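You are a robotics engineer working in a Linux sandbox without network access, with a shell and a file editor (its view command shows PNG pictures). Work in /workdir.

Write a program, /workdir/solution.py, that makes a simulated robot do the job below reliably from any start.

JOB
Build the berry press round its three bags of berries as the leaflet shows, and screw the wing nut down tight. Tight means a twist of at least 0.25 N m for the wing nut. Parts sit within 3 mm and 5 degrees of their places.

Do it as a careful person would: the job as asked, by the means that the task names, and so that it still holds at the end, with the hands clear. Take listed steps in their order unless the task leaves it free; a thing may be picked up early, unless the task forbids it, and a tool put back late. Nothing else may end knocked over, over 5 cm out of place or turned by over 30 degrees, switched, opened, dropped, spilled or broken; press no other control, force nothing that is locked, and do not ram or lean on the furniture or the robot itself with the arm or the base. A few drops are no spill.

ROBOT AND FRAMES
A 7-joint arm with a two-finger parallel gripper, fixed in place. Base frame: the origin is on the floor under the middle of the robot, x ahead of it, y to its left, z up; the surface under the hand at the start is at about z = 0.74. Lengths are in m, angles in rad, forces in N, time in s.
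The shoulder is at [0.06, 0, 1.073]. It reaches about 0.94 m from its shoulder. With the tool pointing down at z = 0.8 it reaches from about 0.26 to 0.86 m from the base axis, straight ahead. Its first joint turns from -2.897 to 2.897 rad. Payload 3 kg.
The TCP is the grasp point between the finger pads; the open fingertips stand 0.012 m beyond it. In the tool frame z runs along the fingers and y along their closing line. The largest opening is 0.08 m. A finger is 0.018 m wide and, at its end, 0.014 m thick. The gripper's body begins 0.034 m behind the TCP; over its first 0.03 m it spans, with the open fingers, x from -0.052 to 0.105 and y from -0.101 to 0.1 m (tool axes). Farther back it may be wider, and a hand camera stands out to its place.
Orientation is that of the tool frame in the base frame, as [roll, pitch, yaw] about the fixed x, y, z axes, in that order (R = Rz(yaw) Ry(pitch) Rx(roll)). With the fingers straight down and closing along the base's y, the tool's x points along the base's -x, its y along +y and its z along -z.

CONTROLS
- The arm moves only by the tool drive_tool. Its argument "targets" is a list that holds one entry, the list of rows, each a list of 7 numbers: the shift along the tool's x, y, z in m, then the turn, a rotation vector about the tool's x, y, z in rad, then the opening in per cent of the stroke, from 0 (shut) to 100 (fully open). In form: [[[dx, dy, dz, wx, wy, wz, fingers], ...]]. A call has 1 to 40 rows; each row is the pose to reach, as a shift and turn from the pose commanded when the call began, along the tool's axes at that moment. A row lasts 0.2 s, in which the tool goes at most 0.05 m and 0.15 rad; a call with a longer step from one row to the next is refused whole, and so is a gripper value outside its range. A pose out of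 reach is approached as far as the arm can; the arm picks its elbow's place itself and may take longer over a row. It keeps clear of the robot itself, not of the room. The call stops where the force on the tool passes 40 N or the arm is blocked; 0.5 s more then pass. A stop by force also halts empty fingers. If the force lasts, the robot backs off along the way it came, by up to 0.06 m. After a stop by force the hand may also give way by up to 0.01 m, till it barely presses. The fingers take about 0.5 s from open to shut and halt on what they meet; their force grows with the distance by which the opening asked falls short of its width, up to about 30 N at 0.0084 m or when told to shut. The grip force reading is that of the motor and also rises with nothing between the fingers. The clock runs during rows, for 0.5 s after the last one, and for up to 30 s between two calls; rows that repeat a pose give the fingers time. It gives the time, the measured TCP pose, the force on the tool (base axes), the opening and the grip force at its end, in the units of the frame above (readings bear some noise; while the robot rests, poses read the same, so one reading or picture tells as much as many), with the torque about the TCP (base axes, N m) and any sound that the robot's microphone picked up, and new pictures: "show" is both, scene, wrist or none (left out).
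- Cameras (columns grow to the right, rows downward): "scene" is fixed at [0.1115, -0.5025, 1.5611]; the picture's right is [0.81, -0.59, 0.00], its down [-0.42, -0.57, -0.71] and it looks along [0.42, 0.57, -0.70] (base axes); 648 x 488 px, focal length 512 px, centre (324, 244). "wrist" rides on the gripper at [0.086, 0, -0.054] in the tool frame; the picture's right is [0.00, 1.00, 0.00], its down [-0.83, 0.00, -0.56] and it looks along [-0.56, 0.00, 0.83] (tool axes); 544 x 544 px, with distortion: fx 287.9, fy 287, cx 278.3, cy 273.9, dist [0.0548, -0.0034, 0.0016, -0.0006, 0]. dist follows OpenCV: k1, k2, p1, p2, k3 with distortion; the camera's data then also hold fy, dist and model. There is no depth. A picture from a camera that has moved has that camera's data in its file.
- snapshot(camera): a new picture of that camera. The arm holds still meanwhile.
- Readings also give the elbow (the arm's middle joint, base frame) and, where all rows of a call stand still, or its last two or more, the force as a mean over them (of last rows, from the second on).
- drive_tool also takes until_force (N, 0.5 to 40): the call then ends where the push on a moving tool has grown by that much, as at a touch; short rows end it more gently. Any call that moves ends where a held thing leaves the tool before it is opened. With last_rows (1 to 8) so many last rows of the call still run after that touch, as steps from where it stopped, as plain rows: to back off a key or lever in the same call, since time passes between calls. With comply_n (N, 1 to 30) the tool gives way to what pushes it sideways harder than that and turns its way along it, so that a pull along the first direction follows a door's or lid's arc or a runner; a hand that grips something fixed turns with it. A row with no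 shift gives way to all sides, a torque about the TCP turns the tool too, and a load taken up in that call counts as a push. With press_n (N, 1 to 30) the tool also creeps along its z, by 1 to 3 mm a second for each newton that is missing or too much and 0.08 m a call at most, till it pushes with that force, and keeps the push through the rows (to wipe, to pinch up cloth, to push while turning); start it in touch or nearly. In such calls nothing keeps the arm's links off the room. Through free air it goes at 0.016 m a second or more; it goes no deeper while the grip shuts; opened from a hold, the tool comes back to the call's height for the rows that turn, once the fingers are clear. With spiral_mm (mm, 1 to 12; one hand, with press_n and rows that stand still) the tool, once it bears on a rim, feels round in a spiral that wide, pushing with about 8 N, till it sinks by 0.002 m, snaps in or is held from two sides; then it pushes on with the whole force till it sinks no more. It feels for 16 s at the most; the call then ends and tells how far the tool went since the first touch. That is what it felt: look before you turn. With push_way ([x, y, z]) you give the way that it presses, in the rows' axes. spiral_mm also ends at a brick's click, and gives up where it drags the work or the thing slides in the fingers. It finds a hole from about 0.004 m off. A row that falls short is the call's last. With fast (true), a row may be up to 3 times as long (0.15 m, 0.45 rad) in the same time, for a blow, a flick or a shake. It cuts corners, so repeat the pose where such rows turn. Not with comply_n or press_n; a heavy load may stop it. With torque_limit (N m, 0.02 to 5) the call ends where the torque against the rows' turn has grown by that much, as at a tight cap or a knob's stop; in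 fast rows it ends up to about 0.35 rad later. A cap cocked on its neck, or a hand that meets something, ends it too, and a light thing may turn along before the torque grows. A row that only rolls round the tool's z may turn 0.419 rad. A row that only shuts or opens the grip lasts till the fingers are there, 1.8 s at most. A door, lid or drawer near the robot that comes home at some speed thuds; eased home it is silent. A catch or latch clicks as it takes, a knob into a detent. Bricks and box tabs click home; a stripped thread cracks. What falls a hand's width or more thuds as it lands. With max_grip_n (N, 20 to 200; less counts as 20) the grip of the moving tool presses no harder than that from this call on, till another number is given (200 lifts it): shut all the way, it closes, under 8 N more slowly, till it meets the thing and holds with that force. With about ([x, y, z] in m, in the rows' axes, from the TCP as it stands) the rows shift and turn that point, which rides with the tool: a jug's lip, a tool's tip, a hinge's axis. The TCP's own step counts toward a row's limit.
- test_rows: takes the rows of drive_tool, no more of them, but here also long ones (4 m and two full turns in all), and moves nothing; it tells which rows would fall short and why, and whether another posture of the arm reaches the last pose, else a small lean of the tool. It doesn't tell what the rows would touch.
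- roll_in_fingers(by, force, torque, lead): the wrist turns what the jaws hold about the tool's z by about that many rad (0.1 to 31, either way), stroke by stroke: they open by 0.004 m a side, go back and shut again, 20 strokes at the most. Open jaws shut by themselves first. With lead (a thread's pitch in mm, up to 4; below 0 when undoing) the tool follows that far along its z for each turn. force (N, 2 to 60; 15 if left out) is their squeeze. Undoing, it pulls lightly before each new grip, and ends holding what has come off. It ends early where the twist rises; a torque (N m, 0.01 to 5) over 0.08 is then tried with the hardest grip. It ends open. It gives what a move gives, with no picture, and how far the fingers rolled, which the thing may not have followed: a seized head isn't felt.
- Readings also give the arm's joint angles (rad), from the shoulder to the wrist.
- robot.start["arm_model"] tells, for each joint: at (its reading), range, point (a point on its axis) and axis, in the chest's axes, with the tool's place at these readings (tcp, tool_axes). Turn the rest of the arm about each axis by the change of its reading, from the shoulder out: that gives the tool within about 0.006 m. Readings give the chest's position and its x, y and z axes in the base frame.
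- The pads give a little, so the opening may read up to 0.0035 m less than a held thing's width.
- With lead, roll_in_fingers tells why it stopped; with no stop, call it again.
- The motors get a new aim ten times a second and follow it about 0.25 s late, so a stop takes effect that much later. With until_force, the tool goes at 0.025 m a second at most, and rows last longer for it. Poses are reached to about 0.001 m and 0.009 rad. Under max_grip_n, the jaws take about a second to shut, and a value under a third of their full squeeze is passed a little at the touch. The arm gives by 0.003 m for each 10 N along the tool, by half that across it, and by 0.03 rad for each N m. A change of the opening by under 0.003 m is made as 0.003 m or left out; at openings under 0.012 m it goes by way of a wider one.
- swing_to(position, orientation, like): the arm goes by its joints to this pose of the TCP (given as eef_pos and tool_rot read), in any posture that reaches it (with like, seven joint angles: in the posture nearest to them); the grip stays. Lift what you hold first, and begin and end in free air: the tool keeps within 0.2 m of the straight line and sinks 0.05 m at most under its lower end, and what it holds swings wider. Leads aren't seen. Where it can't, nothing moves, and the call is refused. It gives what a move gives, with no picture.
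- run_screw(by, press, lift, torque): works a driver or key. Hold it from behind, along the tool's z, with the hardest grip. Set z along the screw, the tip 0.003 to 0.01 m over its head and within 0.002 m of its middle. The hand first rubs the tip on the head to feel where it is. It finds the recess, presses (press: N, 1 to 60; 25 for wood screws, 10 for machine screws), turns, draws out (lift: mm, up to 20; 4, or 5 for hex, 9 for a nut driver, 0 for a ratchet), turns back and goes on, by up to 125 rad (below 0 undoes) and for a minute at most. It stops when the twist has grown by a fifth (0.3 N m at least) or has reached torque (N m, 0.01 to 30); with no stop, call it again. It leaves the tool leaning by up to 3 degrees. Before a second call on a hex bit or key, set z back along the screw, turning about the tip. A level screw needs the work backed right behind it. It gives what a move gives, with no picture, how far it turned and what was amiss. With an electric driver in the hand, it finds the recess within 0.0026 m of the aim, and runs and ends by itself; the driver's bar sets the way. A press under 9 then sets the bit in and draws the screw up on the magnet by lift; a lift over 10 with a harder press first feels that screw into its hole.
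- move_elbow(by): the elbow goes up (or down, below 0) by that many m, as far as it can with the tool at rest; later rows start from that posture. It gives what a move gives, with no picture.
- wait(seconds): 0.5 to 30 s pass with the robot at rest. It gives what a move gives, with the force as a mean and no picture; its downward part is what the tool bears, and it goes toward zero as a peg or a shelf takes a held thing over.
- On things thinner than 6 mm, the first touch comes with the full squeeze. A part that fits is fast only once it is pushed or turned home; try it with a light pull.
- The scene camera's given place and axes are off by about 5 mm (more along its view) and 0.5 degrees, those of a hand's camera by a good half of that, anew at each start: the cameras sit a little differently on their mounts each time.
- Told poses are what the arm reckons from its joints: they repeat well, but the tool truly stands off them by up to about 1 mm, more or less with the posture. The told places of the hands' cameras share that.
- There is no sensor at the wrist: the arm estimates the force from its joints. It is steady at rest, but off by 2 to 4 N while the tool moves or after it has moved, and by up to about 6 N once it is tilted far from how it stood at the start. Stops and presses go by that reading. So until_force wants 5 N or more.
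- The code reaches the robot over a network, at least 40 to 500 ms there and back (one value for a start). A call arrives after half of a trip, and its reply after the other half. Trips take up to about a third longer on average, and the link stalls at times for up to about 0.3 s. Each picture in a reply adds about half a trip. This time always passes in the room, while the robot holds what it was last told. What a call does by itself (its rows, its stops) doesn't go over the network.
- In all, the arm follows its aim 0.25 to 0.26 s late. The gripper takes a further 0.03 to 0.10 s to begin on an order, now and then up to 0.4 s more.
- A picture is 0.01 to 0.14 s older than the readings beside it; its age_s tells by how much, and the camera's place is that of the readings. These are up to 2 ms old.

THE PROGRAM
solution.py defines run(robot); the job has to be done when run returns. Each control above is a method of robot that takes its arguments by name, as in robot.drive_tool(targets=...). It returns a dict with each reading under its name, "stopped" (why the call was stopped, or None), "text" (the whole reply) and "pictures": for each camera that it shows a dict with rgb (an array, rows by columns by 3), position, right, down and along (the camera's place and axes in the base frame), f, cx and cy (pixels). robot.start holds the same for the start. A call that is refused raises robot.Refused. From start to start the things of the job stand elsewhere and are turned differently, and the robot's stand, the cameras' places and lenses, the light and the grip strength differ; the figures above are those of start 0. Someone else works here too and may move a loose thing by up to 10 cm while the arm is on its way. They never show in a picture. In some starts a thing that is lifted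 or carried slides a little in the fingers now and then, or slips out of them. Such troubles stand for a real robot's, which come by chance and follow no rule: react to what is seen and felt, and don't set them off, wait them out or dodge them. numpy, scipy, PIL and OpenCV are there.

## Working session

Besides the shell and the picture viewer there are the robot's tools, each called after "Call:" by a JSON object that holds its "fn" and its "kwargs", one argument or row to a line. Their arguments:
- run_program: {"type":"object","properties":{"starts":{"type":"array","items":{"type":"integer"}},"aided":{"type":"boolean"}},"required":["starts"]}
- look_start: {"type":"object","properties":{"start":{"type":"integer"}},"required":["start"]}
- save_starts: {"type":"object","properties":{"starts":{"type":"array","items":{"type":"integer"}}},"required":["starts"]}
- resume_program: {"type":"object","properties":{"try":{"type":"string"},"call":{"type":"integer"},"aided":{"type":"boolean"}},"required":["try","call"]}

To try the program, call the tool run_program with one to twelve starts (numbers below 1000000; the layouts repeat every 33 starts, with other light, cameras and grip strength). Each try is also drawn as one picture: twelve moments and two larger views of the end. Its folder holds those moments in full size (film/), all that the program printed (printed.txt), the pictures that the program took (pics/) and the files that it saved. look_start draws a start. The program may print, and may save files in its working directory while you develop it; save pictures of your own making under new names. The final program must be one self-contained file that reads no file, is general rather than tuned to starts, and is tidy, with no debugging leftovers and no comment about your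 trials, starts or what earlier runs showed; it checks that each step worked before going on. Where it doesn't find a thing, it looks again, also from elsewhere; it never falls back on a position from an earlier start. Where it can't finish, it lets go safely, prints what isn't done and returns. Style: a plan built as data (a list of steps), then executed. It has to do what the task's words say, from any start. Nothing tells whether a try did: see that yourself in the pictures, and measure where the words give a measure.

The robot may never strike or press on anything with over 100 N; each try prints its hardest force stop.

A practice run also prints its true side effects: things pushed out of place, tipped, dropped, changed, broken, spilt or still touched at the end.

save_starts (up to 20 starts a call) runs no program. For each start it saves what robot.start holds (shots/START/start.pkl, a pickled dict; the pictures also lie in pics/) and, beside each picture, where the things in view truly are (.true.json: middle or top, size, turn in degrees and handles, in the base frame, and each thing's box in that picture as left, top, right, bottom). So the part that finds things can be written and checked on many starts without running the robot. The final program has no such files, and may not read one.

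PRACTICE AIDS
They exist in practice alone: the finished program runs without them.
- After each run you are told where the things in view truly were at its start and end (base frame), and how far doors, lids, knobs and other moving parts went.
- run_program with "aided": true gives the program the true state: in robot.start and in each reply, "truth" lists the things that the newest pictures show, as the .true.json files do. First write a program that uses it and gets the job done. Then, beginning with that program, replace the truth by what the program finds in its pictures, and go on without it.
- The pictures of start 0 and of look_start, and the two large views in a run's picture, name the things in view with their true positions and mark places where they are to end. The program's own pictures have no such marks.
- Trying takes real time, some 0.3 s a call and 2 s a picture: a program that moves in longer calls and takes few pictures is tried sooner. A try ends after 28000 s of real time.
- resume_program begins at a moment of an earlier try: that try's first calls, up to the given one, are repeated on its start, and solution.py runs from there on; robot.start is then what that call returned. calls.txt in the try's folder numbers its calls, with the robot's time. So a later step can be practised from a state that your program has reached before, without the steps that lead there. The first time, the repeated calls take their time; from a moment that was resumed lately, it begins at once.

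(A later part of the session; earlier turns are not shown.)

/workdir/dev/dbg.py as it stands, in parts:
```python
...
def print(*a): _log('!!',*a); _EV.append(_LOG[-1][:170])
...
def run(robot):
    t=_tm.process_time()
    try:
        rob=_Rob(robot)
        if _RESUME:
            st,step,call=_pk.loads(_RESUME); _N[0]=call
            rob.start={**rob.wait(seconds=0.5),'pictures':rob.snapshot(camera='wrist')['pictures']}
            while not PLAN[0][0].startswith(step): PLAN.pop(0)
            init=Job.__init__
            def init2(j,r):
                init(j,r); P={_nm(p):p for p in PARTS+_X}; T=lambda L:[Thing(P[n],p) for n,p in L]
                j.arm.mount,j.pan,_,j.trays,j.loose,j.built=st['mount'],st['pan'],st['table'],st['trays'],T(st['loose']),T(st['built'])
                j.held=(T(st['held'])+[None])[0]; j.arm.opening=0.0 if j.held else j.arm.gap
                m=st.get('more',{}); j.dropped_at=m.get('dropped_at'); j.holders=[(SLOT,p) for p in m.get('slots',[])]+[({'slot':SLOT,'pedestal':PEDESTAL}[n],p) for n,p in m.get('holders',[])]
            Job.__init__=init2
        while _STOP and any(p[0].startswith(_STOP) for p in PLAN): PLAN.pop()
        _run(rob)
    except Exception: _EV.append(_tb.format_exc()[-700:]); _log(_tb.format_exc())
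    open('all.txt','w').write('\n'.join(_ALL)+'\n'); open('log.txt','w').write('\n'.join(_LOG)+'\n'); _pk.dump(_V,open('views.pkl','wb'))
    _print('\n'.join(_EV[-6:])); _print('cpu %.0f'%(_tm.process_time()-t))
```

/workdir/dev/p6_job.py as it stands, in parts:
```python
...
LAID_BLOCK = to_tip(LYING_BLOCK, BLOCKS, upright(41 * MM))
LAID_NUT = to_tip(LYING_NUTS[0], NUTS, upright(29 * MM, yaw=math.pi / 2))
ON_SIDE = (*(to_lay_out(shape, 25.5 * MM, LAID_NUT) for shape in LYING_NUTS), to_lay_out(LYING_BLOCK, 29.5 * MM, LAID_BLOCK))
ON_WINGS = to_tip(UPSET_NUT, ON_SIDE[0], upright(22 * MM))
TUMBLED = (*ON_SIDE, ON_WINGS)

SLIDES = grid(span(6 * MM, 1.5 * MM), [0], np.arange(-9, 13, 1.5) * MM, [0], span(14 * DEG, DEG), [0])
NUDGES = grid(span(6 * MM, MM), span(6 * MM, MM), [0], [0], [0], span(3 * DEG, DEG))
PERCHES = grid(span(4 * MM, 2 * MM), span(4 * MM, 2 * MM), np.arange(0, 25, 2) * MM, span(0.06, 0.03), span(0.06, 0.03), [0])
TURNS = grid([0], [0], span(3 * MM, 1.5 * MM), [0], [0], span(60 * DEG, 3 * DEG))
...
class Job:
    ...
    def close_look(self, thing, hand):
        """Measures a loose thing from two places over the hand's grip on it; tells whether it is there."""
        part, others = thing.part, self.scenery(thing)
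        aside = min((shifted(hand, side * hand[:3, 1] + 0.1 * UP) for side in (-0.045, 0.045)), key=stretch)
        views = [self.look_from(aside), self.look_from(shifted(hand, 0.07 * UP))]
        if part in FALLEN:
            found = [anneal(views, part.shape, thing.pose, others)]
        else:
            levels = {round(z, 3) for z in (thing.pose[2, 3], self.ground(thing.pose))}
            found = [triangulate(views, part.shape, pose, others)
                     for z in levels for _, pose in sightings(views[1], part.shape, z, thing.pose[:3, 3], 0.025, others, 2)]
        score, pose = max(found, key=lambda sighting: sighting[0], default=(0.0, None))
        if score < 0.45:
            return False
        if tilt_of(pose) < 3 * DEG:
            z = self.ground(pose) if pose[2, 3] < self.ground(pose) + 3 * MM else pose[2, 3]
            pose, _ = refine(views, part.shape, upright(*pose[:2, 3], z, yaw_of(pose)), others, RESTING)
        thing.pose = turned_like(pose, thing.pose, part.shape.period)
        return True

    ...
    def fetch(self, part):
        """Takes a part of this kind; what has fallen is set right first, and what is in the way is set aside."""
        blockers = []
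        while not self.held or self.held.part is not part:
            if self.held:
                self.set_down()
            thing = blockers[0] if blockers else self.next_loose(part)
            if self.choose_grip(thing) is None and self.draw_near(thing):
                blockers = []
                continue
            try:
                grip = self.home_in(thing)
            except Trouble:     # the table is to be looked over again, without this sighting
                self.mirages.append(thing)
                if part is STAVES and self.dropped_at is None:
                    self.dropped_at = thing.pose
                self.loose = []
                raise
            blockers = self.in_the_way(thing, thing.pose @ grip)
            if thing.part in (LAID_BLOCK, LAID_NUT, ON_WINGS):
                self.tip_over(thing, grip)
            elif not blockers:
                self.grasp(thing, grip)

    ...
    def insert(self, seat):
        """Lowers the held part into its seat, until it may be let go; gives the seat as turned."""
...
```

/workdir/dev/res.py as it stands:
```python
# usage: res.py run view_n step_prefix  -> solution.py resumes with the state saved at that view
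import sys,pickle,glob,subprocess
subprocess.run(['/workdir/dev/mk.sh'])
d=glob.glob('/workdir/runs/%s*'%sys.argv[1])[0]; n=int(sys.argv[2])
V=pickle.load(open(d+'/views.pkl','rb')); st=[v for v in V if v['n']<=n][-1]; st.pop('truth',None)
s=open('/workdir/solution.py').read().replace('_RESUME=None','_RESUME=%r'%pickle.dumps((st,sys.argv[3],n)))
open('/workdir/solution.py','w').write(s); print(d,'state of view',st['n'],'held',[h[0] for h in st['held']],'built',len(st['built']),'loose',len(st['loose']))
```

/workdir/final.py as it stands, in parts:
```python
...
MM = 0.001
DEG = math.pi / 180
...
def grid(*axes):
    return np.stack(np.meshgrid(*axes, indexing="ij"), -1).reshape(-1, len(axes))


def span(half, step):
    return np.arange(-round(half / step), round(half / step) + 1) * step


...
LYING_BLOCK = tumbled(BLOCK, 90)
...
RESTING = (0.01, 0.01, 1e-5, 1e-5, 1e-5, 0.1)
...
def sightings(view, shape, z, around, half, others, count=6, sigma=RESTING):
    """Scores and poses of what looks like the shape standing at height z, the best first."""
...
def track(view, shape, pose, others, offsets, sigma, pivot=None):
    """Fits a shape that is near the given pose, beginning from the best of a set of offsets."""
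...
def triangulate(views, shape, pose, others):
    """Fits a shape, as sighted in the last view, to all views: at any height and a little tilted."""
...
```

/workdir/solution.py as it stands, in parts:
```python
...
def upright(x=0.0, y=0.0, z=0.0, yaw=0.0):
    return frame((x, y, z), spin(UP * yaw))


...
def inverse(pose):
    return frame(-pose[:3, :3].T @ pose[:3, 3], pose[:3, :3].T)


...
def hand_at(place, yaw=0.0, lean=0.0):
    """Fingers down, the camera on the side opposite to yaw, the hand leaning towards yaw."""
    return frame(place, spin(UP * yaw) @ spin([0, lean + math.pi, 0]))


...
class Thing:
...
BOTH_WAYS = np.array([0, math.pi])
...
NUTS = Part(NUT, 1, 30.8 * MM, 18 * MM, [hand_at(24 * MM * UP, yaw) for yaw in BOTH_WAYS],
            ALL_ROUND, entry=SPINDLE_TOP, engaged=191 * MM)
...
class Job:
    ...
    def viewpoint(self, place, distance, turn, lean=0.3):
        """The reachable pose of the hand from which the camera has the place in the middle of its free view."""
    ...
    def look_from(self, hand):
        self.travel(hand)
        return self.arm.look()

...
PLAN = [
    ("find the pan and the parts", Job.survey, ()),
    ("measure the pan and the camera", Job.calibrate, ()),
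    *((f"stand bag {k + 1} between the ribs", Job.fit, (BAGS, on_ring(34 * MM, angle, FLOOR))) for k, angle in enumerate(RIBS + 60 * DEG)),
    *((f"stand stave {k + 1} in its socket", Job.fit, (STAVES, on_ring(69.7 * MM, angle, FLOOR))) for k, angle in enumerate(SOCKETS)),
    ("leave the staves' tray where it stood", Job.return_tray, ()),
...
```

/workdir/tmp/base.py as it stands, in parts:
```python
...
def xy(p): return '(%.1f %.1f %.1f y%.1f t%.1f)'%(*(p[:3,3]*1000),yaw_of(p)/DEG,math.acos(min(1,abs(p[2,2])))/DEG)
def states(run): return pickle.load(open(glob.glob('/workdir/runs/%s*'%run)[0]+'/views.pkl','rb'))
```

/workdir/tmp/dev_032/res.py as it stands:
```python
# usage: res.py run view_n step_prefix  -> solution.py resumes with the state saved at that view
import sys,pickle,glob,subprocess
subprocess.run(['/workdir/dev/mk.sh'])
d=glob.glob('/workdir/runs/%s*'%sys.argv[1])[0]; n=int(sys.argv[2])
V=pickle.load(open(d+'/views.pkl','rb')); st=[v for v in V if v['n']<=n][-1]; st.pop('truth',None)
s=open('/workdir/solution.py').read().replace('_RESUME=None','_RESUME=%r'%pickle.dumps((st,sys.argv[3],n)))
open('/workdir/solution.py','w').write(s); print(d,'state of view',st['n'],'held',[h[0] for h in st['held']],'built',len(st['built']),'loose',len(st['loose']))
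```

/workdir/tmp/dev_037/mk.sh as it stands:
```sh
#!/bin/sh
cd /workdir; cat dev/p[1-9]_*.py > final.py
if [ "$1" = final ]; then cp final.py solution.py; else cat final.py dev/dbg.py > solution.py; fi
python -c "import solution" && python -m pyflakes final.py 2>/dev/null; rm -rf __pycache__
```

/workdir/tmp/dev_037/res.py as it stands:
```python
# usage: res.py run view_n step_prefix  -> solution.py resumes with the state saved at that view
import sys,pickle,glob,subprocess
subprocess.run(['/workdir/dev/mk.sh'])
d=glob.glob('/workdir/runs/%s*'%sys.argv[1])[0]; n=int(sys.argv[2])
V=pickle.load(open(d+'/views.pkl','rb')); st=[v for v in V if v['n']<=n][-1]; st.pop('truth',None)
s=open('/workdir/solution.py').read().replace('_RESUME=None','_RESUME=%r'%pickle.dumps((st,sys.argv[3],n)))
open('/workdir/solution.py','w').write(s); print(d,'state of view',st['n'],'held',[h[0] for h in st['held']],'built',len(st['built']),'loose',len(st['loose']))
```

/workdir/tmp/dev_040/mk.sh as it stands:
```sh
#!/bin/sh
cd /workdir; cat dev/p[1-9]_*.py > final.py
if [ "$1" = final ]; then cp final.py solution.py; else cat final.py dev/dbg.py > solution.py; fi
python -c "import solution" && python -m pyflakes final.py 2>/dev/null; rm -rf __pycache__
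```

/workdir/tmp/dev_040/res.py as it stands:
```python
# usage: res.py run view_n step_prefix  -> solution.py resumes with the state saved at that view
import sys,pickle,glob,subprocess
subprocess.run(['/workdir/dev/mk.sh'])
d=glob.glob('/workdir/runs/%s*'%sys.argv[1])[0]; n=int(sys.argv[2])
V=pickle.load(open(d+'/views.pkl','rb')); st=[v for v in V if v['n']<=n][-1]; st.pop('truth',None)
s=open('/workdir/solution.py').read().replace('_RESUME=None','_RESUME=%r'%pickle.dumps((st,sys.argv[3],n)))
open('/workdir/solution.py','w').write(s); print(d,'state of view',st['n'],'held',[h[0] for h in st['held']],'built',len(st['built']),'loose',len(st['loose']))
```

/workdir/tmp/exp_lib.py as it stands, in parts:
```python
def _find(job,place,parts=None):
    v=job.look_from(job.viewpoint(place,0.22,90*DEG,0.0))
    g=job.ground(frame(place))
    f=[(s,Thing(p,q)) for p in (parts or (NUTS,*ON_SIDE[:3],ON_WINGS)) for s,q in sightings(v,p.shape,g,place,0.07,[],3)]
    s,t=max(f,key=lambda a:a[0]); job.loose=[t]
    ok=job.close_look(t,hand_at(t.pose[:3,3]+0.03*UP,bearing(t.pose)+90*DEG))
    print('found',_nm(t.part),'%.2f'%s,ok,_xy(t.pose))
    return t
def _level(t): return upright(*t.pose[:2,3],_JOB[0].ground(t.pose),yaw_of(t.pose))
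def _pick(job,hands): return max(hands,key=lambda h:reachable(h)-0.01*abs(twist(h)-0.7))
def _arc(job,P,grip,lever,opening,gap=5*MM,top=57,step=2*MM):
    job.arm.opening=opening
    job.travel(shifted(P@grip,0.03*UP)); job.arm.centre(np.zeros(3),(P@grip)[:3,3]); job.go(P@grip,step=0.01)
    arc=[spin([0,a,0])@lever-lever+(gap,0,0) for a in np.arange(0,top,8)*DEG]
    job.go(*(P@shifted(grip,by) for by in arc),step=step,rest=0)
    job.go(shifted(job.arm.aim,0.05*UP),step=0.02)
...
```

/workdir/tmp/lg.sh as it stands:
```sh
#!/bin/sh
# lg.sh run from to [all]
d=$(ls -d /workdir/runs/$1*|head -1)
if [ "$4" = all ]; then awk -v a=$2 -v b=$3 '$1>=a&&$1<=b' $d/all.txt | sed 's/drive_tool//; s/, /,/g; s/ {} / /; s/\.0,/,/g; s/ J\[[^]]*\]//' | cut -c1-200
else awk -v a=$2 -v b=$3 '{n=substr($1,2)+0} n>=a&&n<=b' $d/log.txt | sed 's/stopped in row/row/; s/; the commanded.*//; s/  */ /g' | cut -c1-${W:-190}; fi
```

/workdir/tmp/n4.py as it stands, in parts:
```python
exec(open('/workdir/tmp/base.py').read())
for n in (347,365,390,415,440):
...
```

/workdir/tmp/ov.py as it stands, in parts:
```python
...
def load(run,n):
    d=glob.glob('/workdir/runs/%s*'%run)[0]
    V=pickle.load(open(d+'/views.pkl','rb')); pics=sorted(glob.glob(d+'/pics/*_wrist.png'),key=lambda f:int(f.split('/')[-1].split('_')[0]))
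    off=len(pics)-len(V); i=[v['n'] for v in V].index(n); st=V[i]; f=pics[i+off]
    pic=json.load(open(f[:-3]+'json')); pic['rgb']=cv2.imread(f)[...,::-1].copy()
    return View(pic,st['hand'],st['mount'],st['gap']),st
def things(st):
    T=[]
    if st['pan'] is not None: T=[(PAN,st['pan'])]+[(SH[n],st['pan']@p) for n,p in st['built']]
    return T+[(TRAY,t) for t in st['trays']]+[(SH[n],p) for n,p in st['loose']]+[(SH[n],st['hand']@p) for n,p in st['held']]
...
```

View /workdir/tmp/o.png

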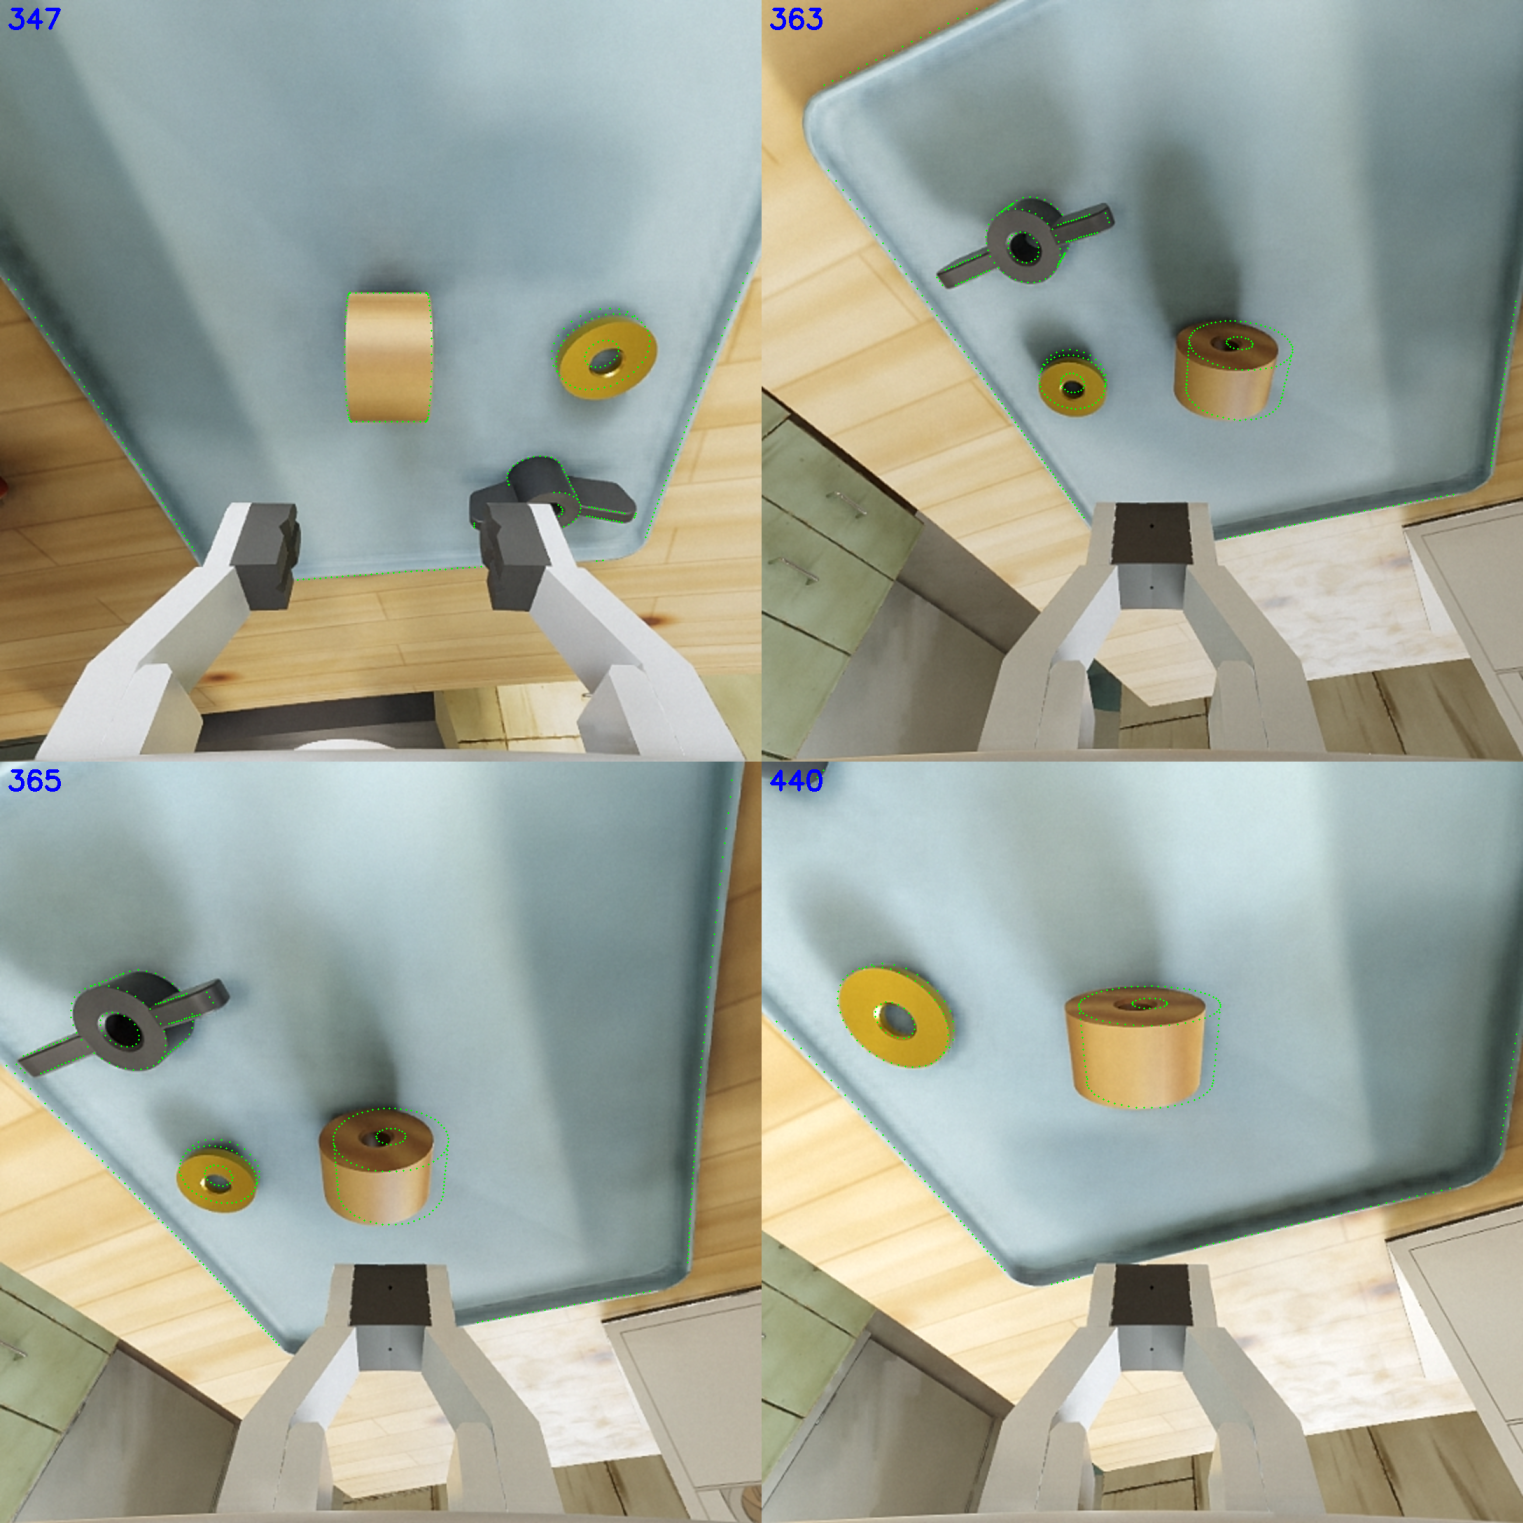

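```bash
cd /workdir && cat tmp/ov.py && cat dev/ed.py && W=220 tmp/lg.sh 048 340 445 | head -70
```

```text
# ov.py run out n1 n2 ... : overlays of the job's belief on pictures
import sys,glob,pickle,json
sys.path.insert(0,'/workdir')
exec(open('/workdir/final.py').read())
SH={p.shape.name:p.shape for p in PARTS}; SH.update({p.shape.name+str(i):p.shape for i,p in enumerate(FALLEN+(LAID_OUT,TOPPLED,LAID_BLOCK,LAID_NUT,*ON_SIDE,ON_WINGS))})
def load(run,n):
    d=glob.glob('/workdir/runs/%s*'%run)[0]
    V=pickle.load(open(d+'/views.pkl','rb')); pics=sorted(glob.glob(d+'/pics/*_wrist.png'),key=lambda f:int(f.split('/')[-1].split('_')[0]))
    off=len(pics)-len(V); i=[v['n'] for v in V].index(n); st=V[i]; f=pics[i+off]
    pic=json.load(open(f[:-3]+'json')); pic['rgb']=cv2.imread(f)[...,::-1].copy()
    return View(pic,st['hand'],st['mount'],st['gap']),st
def things(st):
    T=[]
    if st['pan'] is not None: T=[(PAN,st['pan'])]+[(SH[n],st['pan']@p) for n,p in st['built']]
    return T+[(TRAY,t) for t in st['trays']]+[(SH[n],p) for n,p in st['loose']]+[(SH[n],st['hand']@p) for n,p in st['held']]
def draw(v,T,k=2,col=(0,255,0),im=None,others=None):
    if im is None: im=cv2.resize(v.rgb[...,::-1],None,fx=k,fy=k,interpolation=cv2.INTER_CUBIC)
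    for i,(s,p) in enumerate(T):
        e=v.edges(s,p,T[:i]+T[i+1:] if others is None else others)
        for u in v.project(carry(p,e[:,:3])): cv2.circle(im,tuple(np.round((u+.5)*k-.5).astype(int)),1,col,-1)
    return im
def sheet(ims,out,cols=2,scale=1.0):
    while len(ims)%cols: ims.append(ims[0]*0)
    im=np.vstack([np.hstack(ims[i:i+cols]) for i in range(0,len(ims),cols)])
    cv2.imwrite(out,cv2.resize(im,None,fx=scale,fy=scale,interpolation=cv2.INTER_AREA))
if __name__=='__main__':
    ims=[]
    for n in sys.argv[3:]:
        raw=n.endswith('r'); v,st=load(sys.argv[1],int(n.rstrip('r'))); im=draw(v,[] if raw else things(st)); cv2.putText(im,n,(10,40),0,1.3,(255,0,0),3); ims.append(im)
    sheet(ims,sys.argv[2],2 if len(ims)<5 else 3,0.7 if len(ims)<5 else 0.5)
def sub(f,*pairs):
    f='/workdir/dev/'+f; s=open(f).read()
    for a,b in pairs:
        assert s.count(a)==1,(f,a,s.count(a)); s=s.replace(a,b)
    open(f,'w').write(s)
def cut(f,start,end,new):
    f='/workdir/dev/'+f; s=open(f).read(); assert s.count(start)==1,(start,s.count(start)); a=s.index(start); b=s.index(end,a+1) if end else len(s)
    open(f,'w').write(s[:a]+new+s[b:])
[341 708s] stock True pan (631.2 148.6 740.0 y-178.3 t0.0) trays ['(633.7 -172.6 740.0 y-4.6 t0.0)', '(626.0 468.8 740.0 y6.6 t0.0)'] ['washer(617 -268 744)', 'nut(534 -240 744)', 'lying block9(646 -174 744)']
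[343 720s] stop {'position': [0.4460076643714546, 0.3178019556996062, 1.153], 'orientation': [-3.141592653589793, 2.220446049250313e-16, -2.452802132091633], 'like': [0.6887905214981603, 0.2, 0.0, 1.8, 0.0, 1.1, -1.11022
[347 733s] tri lying block 0.80 (646.2 -174.7 744.0 y-101.5 t0.1)
[347 733s] tri lying block 0.57 (648.4 -175.1 743.4 y78.8 t0.1)
[347 733s] close True lying block (646.2 -174.7 744.0 y-101.5 t0.0) hand (645.1 -174.7 858.5 y-11.5 t0.1)
[356 756s] stop {'until_force': 7} [0.6337, -0.1732, 0.7883] F [1.2, 1.0, -1.5] T [-0.16, 0.1, 0.06] gap 0.03 row 6: touch
[359 763s] stood (633.7 -172.6 744.0 y-24.6 t0.0)
[361 764s] stop {'position': [0.5387960778195224, -0.14406358271486183, 1.153], 'orientation': [-3.1415926535897927, 4.440892098500626e-16, 2.849322167645082], 'like': [-0.29227048594471117, 0.2, 0.0, 1.8, 0.0, 1.1, -1.1
[365 773s] tri lying block 0.28 (632.4 -188.2 738.5 y-120.3 t5.9)
[365 773s] tri lying block 0.13 (641.9 -172.5 737.5 y74.2 t0.6)
[365 773s] close False lying block (633.7 -172.6 744.0 y-24.6 t0.0) hand (605.8 -160.4 870.5 y155.6 t0.0)
[365 773s] !! put the block on the board: the lying block is not where it was seen
[371 788s] stock True pan (631.2 148.6 740.0 y-178.3 t0.0) trays ['(624.1 468.9 740.0 y7.1 t0.0)', '(634.1 -172.6 740.0 y-4.6 t0.0)'] ['washer(617 -267 752)', 'nut(534 -240 744)', 'lying block9(631 -179 744)']
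[375 808s] tri lying block 0.80 (631.0 -178.5 743.6 y155.0 t0.1)
[375 808s] tri lying block 0.26 (625.5 -189.8 737.6 y-30.6 t0.8)
[375 808s] close True lying block (630.9 -178.7 744.0 y155.1 t0.0) hand (630.2 -179.0 857.6 y-115.1 t0.3)
[383 827s] stop {'until_force': 7} [0.6333, -0.1724, 0.7883] F [1.6, 1.4, 0.1] T [-0.11, 0.17, 0.04] gap 0.03 row 6: touch
[386 834s] stood (634.1 -172.6 744.0 y-24.6 t0.0)
[390 841s] tri lying block 0.31 (639.2 -184.9 733.2 y-113.9 t5.1)
[390 841s] tri lying block 0.21 (633.2 -187.6 735.5 y-127.8 t0.2)
[390 841s] close False lying block (634.1 -172.6 744.0 y-24.6 t0.0) hand (607.1 -160.8 871.3 y155.2 t0.1)
[390 841s] !! put the block on the board: the lying block is not where it was seen
[396 856s] stock True pan (631.2 148.6 740.0 y-178.3 t0.0) trays ['(634.5 -172.9 740.0 y-4.5 t0.0)', '(627.0 469.9 740.0 y7.0 t0.0)'] ['washer(617 -268 744)', 'nut(535 -240 744)', 'lying block9(633 -173 744)']
[400 875s] tri lying block 0.80 (632.9 -173.6 743.9 y155.2 t0.1)
[400 875s] tri lying block 0.81 (632.9 -173.5 743.9 y-24.8 t0.1)
[400 875s] close True lying block (632.8 -173.6 744.0 y-24.8 t0.0) hand (633.5 -173.4 858.4 y-114.9 t0.1)
[408 895s] stop {'until_force': 7} [0.665, -0.1749, 0.7883] F [1.4, -0.7, 0.1] T [0.18, 0.08, -0.01] gap 0.03 row 6: touch
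[411 902s] stood (664.4 -175.2 744.0 y155.5 t0.0)
[415 909s] tri lying block 0.23 (670.5 -165.7 747.2 y90.5 t2.6)
[415 909s] tri lying block 0.16 (675.1 -166.2 730.3 y88.3 t2.6)
[415 909s] close False lying block (664.4 -175.2 744.0 y155.5 t0.0) hand (690.9 -187.8 870.6 y155.3 t0.1)
[415 909s] !! put the block on the board: the lying block is not where it was seen
[421 924s] stock True pan (631.2 148.6 740.0 y-178.3 t0.0) trays ['(624.6 468.6 740.0 y7.0 t0.0)', '(633.9 -172.5 740.0 y-4.6 t0.0)'] ['washer(617 -267 752)', 'nut(534 -240 744)', 'lying block9(670 -163 744)']
[425 944s] tri lying block 0.78 (670.1 -163.9 744.4 y155.3 t0.3)
[425 944s] tri lying block 0.80 (670.2 -163.9 744.4 y-24.8 t0.4)
[425 944s] close True lying block (670.1 -163.7 744.0 y-24.8 t0.0) hand (670.1 -162.7 857.8 y-114.4 t0.2)
[433 964s] stop {'until_force': 7} [0.6642, -0.1748, 0.788] F [3.3, 0.1, 0.0] T [-0.02, 0.29, 0.08] gap 0.03 row 6: touch
[436 971s] stood (663.8 -174.9 744.0 y155.4 t0.0)
[440 978s] tri lying block 0.29 (659.1 -173.2 768.5 y153.5 t1.7)
[440 978s] tri lying block 0.31 (664.6 -178.3 719.2 y159.1 t0.2)
[440 978s] close False lying block (663.8 -174.9 744.0 y155.4 t0.0) hand (690.1 -186.5 871.0 y155.2 t0.1)
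[440 978s] !! put the block on the board: the lying block is not where it was seen
[440 978s] STEP let go
[441 980s] !! Not done: put the block on the board; x washer; put the washer on the block; x nut; start the wing nut on the spindle
```

```bash
cd /workdir && export OMP_NUM_THREADS=1 && python - <<'E'
import sys; sys.path.insert(0,'dev'); from ed import *
sub('p6_job.py',
("""TUMBLED = (*ON_SIDE, ON_WINGS)
""","""TUMBLED = (*ON_SIDE, ON_WINGS)
TO_TIP = (LAID_BLOCK, LAID_NUT, ON_WINGS)
"""),
("""PERCHES = grid(""","""ROLLS = grid(span(6 * MM, 1.5 * MM), span(30 * MM, 1.5 * MM), [0], [0], [0], span(8 * DEG, 4 * DEG))
PERCHES = grid("""),
("""            if thing.part in (LAID_BLOCK, LAID_NUT, ON_WINGS):""","""            if thing.part in TO_TIP:"""),
("""            found = [triangulate(views, part.shape, pose, others)
                     for z in levels for _, pose in sightings(views[1], part.shape, z, thing.pose[:3, 3], 0.025, others, 2)]
""","""            guesses = [pose for z in levels for _, pose in sightings(views[1], part.shape, z, thing.pose[:3, 3], 0.025, others, 2)]
            if part in TO_TIP:
                guesses.append(track(views[1], part.shape, thing.pose, others, ROLLS, RESTING, thing.pose)[0])
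            found = [triangulate(views, part.shape, pose, others) for pose in guesses]
"""))
E
dev/mk.sh; cat > tmp/n5.py <<'E'
exec(open('/workdir/tmp/base.py').read())
S=states('048'); ns=[s['n'] for s in S]
for n in (365,390,415,440):
    a=ns[ns.index(n)-1]; v0,_=load('048',a); v1,st=load('048',n)
    p=[p for k,p in st['loose'] if 'block' in k][0]
    others=[t for t in things(st) if t[0] is not LYING_BLOCK]
    g,s=track(v1,LYING_BLOCK,p,others,ROLLS,RESTING,p)
    s2,q=triangulate([v0,v1],LYING_BLOCK,g,others)
    print(n,xy(p),'%.2f'%s,xy(g),'%.2f'%s2,xy(q))
E
python tmp/n5.py
```

```text
365 (633.7 -172.6 744.0 y-24.6 t0.0) 0.84 (631.1 -178.9 744.0 y-24.9 t0.0) 0.85 (631.5 -179.1 743.2 y-24.9 t0.1)
390 (634.1 -172.6 744.0 y-24.6 t0.0) 0.84 (632.9 -173.9 744.0 y-24.5 t0.0) 0.84 (633.4 -174.0 743.6 y-24.5 t0.1)
415 (664.4 -175.2 744.0 y155.5 t0.0) 0.87 (670.4 -163.8 744.0 y155.7 t0.0) 0.86 (670.5 -163.8 743.7 y155.6 t0.0)
440 (663.8 -174.9 744.0 y155.4 t0.0) 0.84 (661.9 -179.9 744.0 y155.2 t0.0) 0.85 (662.3 -180.1 743.2 y155.2 t0.1)
```

```bash
cd /workdir && sed -n '/^def _tray(job,t)/,$p' runs/048_start127/solution.py > tmp/exp_rig.py && python dev/res.py 040_start127 311 'put the block' && cat tmp/exp_lib.py tmp/exp_rig.py >> solution.py && sed -i 's/_EV\[-6:\]/_EV[-16:]/' solution.py && python -c "import solution"; rm -rf __pycache__
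```

```text
/workdir/runs/040_start127 state of view 311 held [] built 15 loose 3
```

Call:
{"fn": "resume_program", "kwargs": {
  "try": "040_start127",
  "call": 311
}}

```text
start 127: the program ran to its end; ended at 992 s after 152 calls; force stops 0; side effects: none; picture: runs/049_start127/film.png
truly, at the start (base frame, m): berry press pan middle [0.617, 0.149, 0.837], turned -88.0 degrees; muslin berry bag middle [0.726, 0.574, 0.783], turned -82.0 degrees; muslin berry bag middle [0.738, 0.485, 0.783], turned -82.0 degrees; muslin berry bag middle [0.75, 0.396, 0.783], turned -82.0 degrees; press stave middle [0.546, 0.56, 0.801], turned -82.0 degrees; press stave middle [0.553, 0.51, 0.801], turned -82.0 degrees; press stave middle [0.56, 0.461, 0.801], turned -82.0 degrees; press stave middle [0.566, 0.411, 0.801], turned -82.0 degrees; press stave middle [0.573, 0.362, 0.801], turned -82.0 degrees; press stave middle [0.631, 0.571, 0.801], turned -82.0 degrees; press stave middle [0.637, 0.522, 0.801], turned -82.0 degrees; press stave middle [0.644, 0.472, 0.801], turned -82.0 degrees; press stave middle [0.651, 0.423, 0.801], turned -82.0 degrees; press stave middle [0.657, 0.373, 0.801], turned -82.0 degrees; basket hoop middle [0.707, -0.133, 0.754], turned -95.0 degrees; pressing board middle [0.549, -0.104, 0.758], turned -95.0 degrees
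truly, at the end (base frame, m): berry press pan middle [0.617, 0.149, 0.837], turned -88.0 degrees; muslin berry bag middle [0.614, 0.179, 0.815], turned 69.0 degrees; press stave middle [0.688, 0.192, 0.833], turned -143.0 degrees; press stave middle [0.69, 0.11, 0.833], turned -35.0 degrees; press stave middle [0.612, 0.082, 0.833], turned -106.0 degrees; press stave middle [0.577, 0.106, 0.833], turned -142.0 degrees; press stave middle [0.562, 0.147, 0.833], turned -178.0 degrees; press stave middle [0.576, 0.187, 0.834], turned -34.0 degrees; press stave middle [0.609, 0.215, 0.833], turned -70.0 degrees; press stave middle [0.652, 0.216, 0.833], turned -107.0 degrees; press stave middle [0.701, 0.151, 0.833], turned 2.0 degrees; press stave middle [0.656, 0.084, 0.833], turned -71.0 degrees; basket hoop middle [0.632, 0.148, 0.884], turned -93.0 degrees; pressing board middle [0.632, 0.149, 0.868], turned -88.0 degrees; pressing block middle [0.632, 0.149, 0.897], turned 167.0 degrees; thrust washer middle [0.632, 0.149, 0.915], turned -93.0 degrees
[335 692s] !! put the block on the board: the block is not where it was seen
[404 850s] !! put the washer on the block: the washer is not where it was seen
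[439 942s] !! found nut 0.81 True (535.4 -240.3 744.0 y85.2 t0.0)
[463 992s] !! The press is built and the wing nut is tight.
cpu 35
```

```bash
cd /workdir && W=200 tmp/lg.sh 049 335 470 | grep -v "track pan" | head -70
```

```text
[335 692s] close False block (702.7 -270.4 744.0 y0.0 t0.0) hand (702.5 -270.7 838.3 y79.9 t0.2)
[335 692s] !! put the block on the board: the block is not where it was seen
[341 708s] stock True pan (631.2 148.6 740.0 y-178.3 t0.0) trays ['(634.2 -172.9 740.0 y-4.6 t0.0)', '(626.3 469.0 740.0 y7.1 t0.0)'] ['washer(617 -268 744)', 'nut(534 -240 744)', 'lying block9(643 -1
[343 721s] stop {'position': [0.44606595734605453, 0.3177311388241234, 1.153], 'orientation': [-3.141592653589793, 2.220446049250313e-16, -2.4529855780048004], 'like': [0.688607075584993, 0.2, 0.0, 1.
[347 733s] tri lying block 0.79 (642.9 -176.8 743.0 y-102.4 t0.1)
[347 733s] tri lying block 0.57 (644.8 -177.3 742.4 y78.2 t0.1)
[347 733s] close True lying block (643.3 -176.7 744.0 y-102.4 t0.0) hand (643.4 -177.1 858.5 y-12.7 t0.1)
[359 761s] stop {'until_force': 7} [0.6355, -0.1734, 0.7875] F [1.7, 0.8, -0.2] T [-0.15, 0.04, -0.05] gap 0.03 row 5: touch
[362 767s] stood (634.2 -172.9 744.0 y-24.6 t0.0)
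[364 769s] stop {'position': [0.5387748459729057, -0.14413412803226175, 1.153], 'orientation': [3.141592653589793, 2.220446049250313e-16, 2.849174825415865], 'like': [-0.2924178281739278, 0.2, 0.0, 1.
[368 778s] track lying block held 0.84 n 129 [ 0.7 0.5 -0. ] [-0. -0. -0.1]
[368 778s] tri lying block 0.26 (640.8 -183.0 733.3 y64.1 t6.4)
[368 778s] tri lying block 0.16 (615.2 -160.4 735.9 y-90.8 t0.1)
[368 778s] tri lying block 0.85 (636.0 -173.1 742.7 y-24.7 t0.1)
[368 778s] close True lying block (635.0 -172.8 744.0 y-24.8 t0.0) hand (608.0 -159.9 870.9 y155.5 t0.2)
[373 794s] tipped block (672.2 -190.0 744.0 y-24.8 t0.0)
[377 799s] tri block 0.88 (671.4 -189.6 744.1 y-0.0 t0.1)
[377 799s] tri block 0.39 (669.6 -187.5 717.0 y-0.0 t2.4)
[377 799s] close True block (671.5 -189.6 744.0 y-24.8 t0.0) hand (672.0 -189.1 838.0 y155.3 t0.1)
[383 811s] track block held 0.80 n 84 [ 0.3 0.1 -0.1] [ 0.1 -0. 0. ]
[383 811s] held (0.3 0.0 25.0 y-180.0 t0.1)
[385 819s] in (0.4 0.1 0.0 y-0.1 t0.0) F [-1.9, 2.3, 5.4]
[388 823s] track block 0.82 n 114 [0. 0.2 0.5] [ 0. -0.1 0. ]
[388 823s] STEP x washer
[392 831s] tri washer 0.91 (617.9 -267.5 751.3 y0.0 t0.4)
[392 831s] tri washer 0.32 (611.1 -267.0 739.0 y-0.0 t3.9)
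[392 831s] close True washer (618.0 -267.6 751.3 y0.0 t0.0) hand (617.1 -268.4 827.2 y129.8 t0.2)
[400 845s] STEP put the washer on the block
[404 850s] tri washer 0.33 (641.2 -267.3 738.7 y0.1 t4.6)
[404 850s] tri washer 0.27 (631.0 -265.4 767.0 y0.1 t6.1)
[404 850s] tri washer 0.33 (641.1 -267.3 738.9 y0.0 t4.5)
[404 850s] tri washer 0.22 (630.9 -271.9 733.1 y-0.3 t7.1)
[404 850s] close False washer (618.0 -267.6 751.3 y0.0 t0.0) hand (617.9 -267.9 831.1 y129.8 t0.1)
[404 850s] !! put the washer on the block: the washer is not where it was seen
[410 866s] stock True pan (631.5 148.8 740.0 y-177.7 t0.0) trays ['(624.8 469.1 740.0 y6.9 t0.0)', '(634.2 -172.2 740.0 y-4.6 t0.0)'] ['washer(651 -269 744)', 'nut(534 -239 744)']
[414 882s] tri washer 0.88 (651.2 -269.3 743.8 y0.0 t1.3)
[414 882s] tri washer 0.35 (643.1 -267.5 733.2 y-0.1 t4.5)
[414 882s] close True washer (651.2 -269.4 744.0 y0.0 t0.0) hand (651.6 -268.2 826.8 y-149.9 t0.1)
[420 893s] track washer held 0.74 n 65 [ 0. 0.1 -0.1] [-0.2 0.1 0. ]
[420 893s] held (0.1 0.2 13.0 y-150.0 t0.2)
[422 898s] in (0.1 -0.1 0.7 y0.2 t0.2) F [1.6, 1.0, -1.4]
[425 902s] track washer 0.83 n 58 [ 0.3 -0.1 -0.5] [ 0.1 0. -0. ]
[425 902s] STEP x nut
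[429 910s] tri nut 0.77 (534.3 -239.0 742.7 y86.1 t0.9)
[429 910s] tri nut 0.25 (533.3 -240.2 723.8 y88.3 t3.6)
[429 910s] close True nut (534.3 -239.8 744.0 y85.4 t0.0) hand (534.6 -238.9 838.0 y-94.7 t0.1)
[439 942s] tri nut 0.79 (535.5 -239.7 743.1 y85.8 t0.9)
[439 942s] tri nut 0.15 (528.7 -249.1 724.2 y86.6 t3.2)
[439 942s] close True nut (535.4 -240.3 744.0 y85.2 t0.0) hand (535.2 -240.0 844.1 y-116.9 t0.0)
[439 942s] !! found nut 0.81 True (535.4 -240.3 744.0 y85.2 t0.0)
[445 958s] STEP start the wing nut on the spindle
[449 964s] tri nut 0.76 (535.6 -240.3 743.2 y85.7 t0.9)
[449 964s] tri nut 0.13 (522.7 -258.2 743.2 y57.9 t2.2)
[449 964s] close True nut (535.7 -240.8 744.0 y85.1 t0.0) hand (534.3 -240.2 838.3 y-94.3 t0.1)
[455 976s] track nut held 0.64 n 119 [-0.3 0.2 -0.3] [0.2 0.3 0.3]
[455 976s] held (-0.2 0.1 24.2 y-179.7 t0.3)
[458 979s] stop {'until_force': 9.0} [0.6316, 0.1487, 0.9523] F [2.5, 0.4, -3.9] T [0.0, 0.09, -0.02] gap 0.0304 row 7: touch
[458 981s] in (-0.0 0.1 10.1 y0.0 t0.1) F [2.5, 0.4, -3.9]
[462 990s] track nut 0.83 n 145 [ 0.2 -0.1 -0.1] [-0.5 0.3 -0.8]
[462 990s] STEP let go
[463 992s] !! The press is built and the wing nut is tight.
```

```bash
cd /workdir && ls runs | tail -12; W=170 tmp/lg.sh 046 0 900 | grep -v "track pan" | head -32
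```

```text
040_start134
040_start135
040_start136
041_start136
042_start136
043_start130
044_start136
045_start136
046_start136
047_start127
048_start127
049_start127
[365 0s] stop {'seconds': 0.5} [0.4672, -0.2275, 0.8379] F [1.5, 1.6, 0.8] T [-0.14, 0.26, -0.02] gap 0.0484 
[366 738s] STEP start the wing nut on the spindle
[370 743s] tri nut 0.19 (486.6 -241.7 750.9 y27.7 t0.7)
[370 743s] tri nut 0.11 (484.9 -248.7 744.5 y21.8 t0.7)
[370 743s] close False nut (467.3 -227.3 744.0 y86.0 t0.0) hand (467.6 -227.2 837.8 y-94.1 t0.0)
[370 743s] !! start the wing nut on the spindle: the nut is not where it was seen
[376 756s] stock True pan (600.5 148.0 740.0 y174.1 t0.0) trays ['(566.2 -159.2 740.0 y-3.9 t0.0)', '(590.1 457.5 740.0 y4.6 t0.0)'] ['lying nut7(495 -235 744)']
[380 795s] tri lying nut 0.63 (494.7 -233.3 744.4 y149.7 t11.1)
[380 795s] tri lying nut 0.73 (496.1 -231.7 744.7 y149.3 t13.4)
[380 795s] close True lying nut (496.1 -231.7 744.7 y149.3 t13.4) hand (495.5 -234.9 838.6 y-118.8 t0.1)
[389 814s] stop {'until_force': 7} [0.5637, -0.1904, 0.7686] F [0.6, 1.1, -1.5] T [-0.12, 0.08, 0.14] gap 0.0261 row 5: touch
[392 821s] stood (564.2 -189.1 744.0 y166.1 t0.0)
[396 828s] tri lying nut 0.73 (564.5 -188.9 743.2 y165.7 t1.5)
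[396 828s] tri lying nut 0.29 (561.0 -194.0 743.2 y20.6 t3.0)
[396 828s] close True lying nut (564.2 -188.3 744.0 y166.2 t0.0) hand (590.6 -195.0 850.9 y166.2 t0.1)
[403 846s] tipped nut (536.0 -181.3 744.0 y-103.8 t0.0)
[407 854s] tri nut 0.73 (536.4 -181.8 743.2 y76.4 t0.4)
[407 854s] tri nut 0.09 (530.5 -158.1 743.8 y102.4 t5.7)
[407 854s] close True nut (536.5 -181.4 744.0 y-103.7 t0.0) hand (536.2 -181.0 837.7 y76.2 t0.1)
[413 871s] track nut held 0.66 n 117 [ 0.6 0.2 -0.2] [0. 0.5 0.1]
[413 871s] held (0.9 0.2 23.7 y-179.9 t0.5)
[415 873s] stop {'until_force': 9.0} [0.6002, 0.1482, 0.9522] F [-0.4, 1.3, 0.3] T [-0.09, 0.0, 0.0] gap 0.0304 row 7: touch
[415 875s] in (0.1 0.2 10.5 y0.1 t0.1) F [-0.4, 1.3, 0.3]
[419 883s] track nut 0.87 n 145 [-0.1 0.1 -0.2] [-0.5 -0.4 0.2]
[419 883s] STEP screw the wing nut down tight
[421 886s] track nut 0.76 n 145 [ 0.1 0.1 -0.6] [ 0.5 -0.3 0.1]
[429 902s] track nut 0.74 n 145 [0.4 0.2 1.4] [ 0.2 -0.5 -0.5]
[437 917s] track nut 0.73 n 145 [ 0.1 -0. 1.7] [ 0.2 -0.5 -0.2]
[445 932s] track nut 0.75 n 145 [ 0.4 -0.3 0.6] [ 0.2 -0.5 -0.2]
[453 947s] track nut 0.73 n 145 [ 0.4 -0.2 1.6] [ 0.2 -0.5 0.2]
[461 962s] track nut 0.73 n 145 [ 0.4 -0.2 0.4] [ 0.2 -0.5 0.6]
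[469 977s] track nut 0.74 n 145 [ 0.3 -0.2 0.7] [ 0.2 -0.4 0.1]
```

```bash
cd /workdir && python dev/res.py 046_start136 392 'start the wing' && cat tmp/exp_lib.py >> solution.py && cat >> solution.py <<'E'
def _upset(job):
    t=_find(job,np.array([0.5642,-0.189,0.744]))
    P=_level(t)@upright(yaw=math.pi)
    g=inverse(P)@_pick(job,[P@hand_at((-0.013-0.009-0.005,0,0.026+0.012),y) for y in BOTH_WAYS])
    _arc(job,P,g,np.array([-0.026,0,0.026]),0.0,top=65)
    job.look_from(job.viewpoint(t.pose[:3,3],0.2,90*DEG,0.0))
    job.loose=[Thing(NUTS,upright(0.467,-0.227,0.744))]
i=[p[0] for p in PLAN].index("start the wing nut on the spindle")
PLAN[i:i]=[("start the wing x",_upset,())]
ATTEMPTS=5
_STOP="screw the"
E
sed -i 's/_EV\[-6:\]/_EV[-16:]/' solution.py && python -c "import solution"; rm -rf __pycache__; head -3 runs/046_start136/calls.txt; sed -n '388,396p' runs/046_start136/calls.txt | cut -c1-150; grep -n "^39[0-4] " runs/046_start136/all.txt | cut -c1-150
```

```text
/workdir/runs/046_start136 state of view 380 held [] built 17 loose 1
1 7.3 s drive_tool
2 7.6 s snapshot
3 11.2 s drive_tool
388 814.1 s drive_tool
389 816.0 s drive_tool
390 817.2 s drive_tool
391 819.6 s drive_tool
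392 821.0 s drive_tool
393 825.2 s drive_tool
394 825.5 s snapshot
395 827.7 s drive_tool
396 828.0 s snapshot
18:390 817.2 drive_tool n2 last[0.0, 0.0, 0.0, 0.0, 0.0, 0.0, 46.9] {} -> [563.7, -190.4, 768.7] rpy[-0.0, 11.9, 76.0] F[0.6, 1.3, -0.2] T[-0.13, 0.12
19:391 819.6 drive_tool n8 last[-17.7, -0.0, -83.1, 0.0, 0.0, 0.0, 46.9] {} -> [564.2, -190.6, 853.4] rpy[-0.0, 11.9, 76.0] F[1.6, 1.0, -0.1] T[-0.21,
20:392 821.0 drive_tool n3 last[-7.2, -0.0, -33.8, -0.0, 12.0, -0.0, 46.9] {} -> [564.0, -190.6, 888.5] rpy[-0.0, 0.1, 76.2] F[1.4, 1.4, 0.9] T[-0.23,
21:393 825.2 drive_tool n17 last[-46.7, -27.0, 7.2, 0.0, -0.0, 90.0, 0.0] {} -> [601.1, -152.2, 880.8] rpy[-0.1, -0.2, -14.0] F[0.1, 0.5, -0.2] T[-0.2
```

Call:
{"fn": "resume_program", "kwargs": {
  "try": "046_start136",
  "call": 392
}}

```text
start 136: the program ran to its end; ended at 1059 s after 85 calls; force stops 0; side effects: none; picture: runs/050_start136/film.png
truly, at the start (base frame, m): berry press pan middle [0.585, 0.15, 0.837], turned -97.0 degrees; muslin berry bag middle [0.688, 0.556, 0.783], turned -85.0 degrees; muslin berry bag middle [0.695, 0.466, 0.783], turned -85.0 degrees; muslin berry bag middle [0.702, 0.376, 0.783], turned -85.0 degrees; press stave middle [0.508, 0.551, 0.801], turned -85.0 degrees; press stave middle [0.512, 0.501, 0.801], turned -85.0 degrees; press stave middle [0.516, 0.452, 0.801], turned -85.0 degrees; press stave middle [0.52, 0.402, 0.801], turned -85.0 degrees; press stave middle [0.524, 0.352, 0.801], turned -85.0 degrees; press stave middle [0.593, 0.558, 0.801], turned -85.0 degrees; press stave middle [0.597, 0.508, 0.801], turned -85.0 degrees; press stave middle [0.601, 0.458, 0.801], turned -85.0 degrees; press stave middle [0.605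, 0.408, 0.801], turned -85.0 degrees; press stave middle [0.609, 0.359, 0.801], turned -85.0 degrees; basket hoop middle [0.638, -0.118, 0.754], turned -94.0 degrees; pressing board middle [0.48, -0.09, 0.758], turned -94.0 degrees
truly, at the end (base frame, m): berry press pan middle [0.585, 0.15, 0.837], turned -97.0 degrees; muslin berry bag middle [0.635, 0.144, 0.815], turned 113.0 degrees; muslin berry bag middle [0.587, 0.18, 0.815], turned 38.0 degrees; press stave middle [0.629, 0.212, 0.833], turned -115.0 degrees; press stave middle [0.652, 0.101, 0.833], turned -43.0 degrees; press stave middle [0.571, 0.085, 0.833], turned -115.0 degrees; press stave middle [0.539, 0.114, 0.833], turned -152.0 degrees; press stave middle [0.531, 0.157, 0.833], turned -7.0 degrees; press stave middle [0.551, 0.194, 0.834], turned -43.0 degrees; press stave middle [0.587, 0.217, 0.833], turned -79.0 degrees; press stave middle [0.661, 0.182, 0.833], turned -151.0 degrees; press stave middle [0.67, 0.14, 0.833], turned -6.0 degrees; press stave middle [0.614, 0.08, 0.833], turned -79.0 degrees; basket hoop middle [0.601, 0.148, 0.884], turned -91.0 degrees; pressing board middle [0.601, 0.149, 0.868], turned -97.0 degrees; pressing block middle [0.601, 0.149, 0.897], turned -90.0 degrees
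[400 839s] !! found lying nut8 0.71 True (563.1 -192.1 744.9 y166.7 t10.1)
[410 866s] !! start the wing nut on the spindle: the nut is not where it was seen
[420 893s] !! start the wing nut on the spindle: the nut is not where it was seen
[477 1059s] !! The press is built and the wing nut is tight.
cpu 70
```

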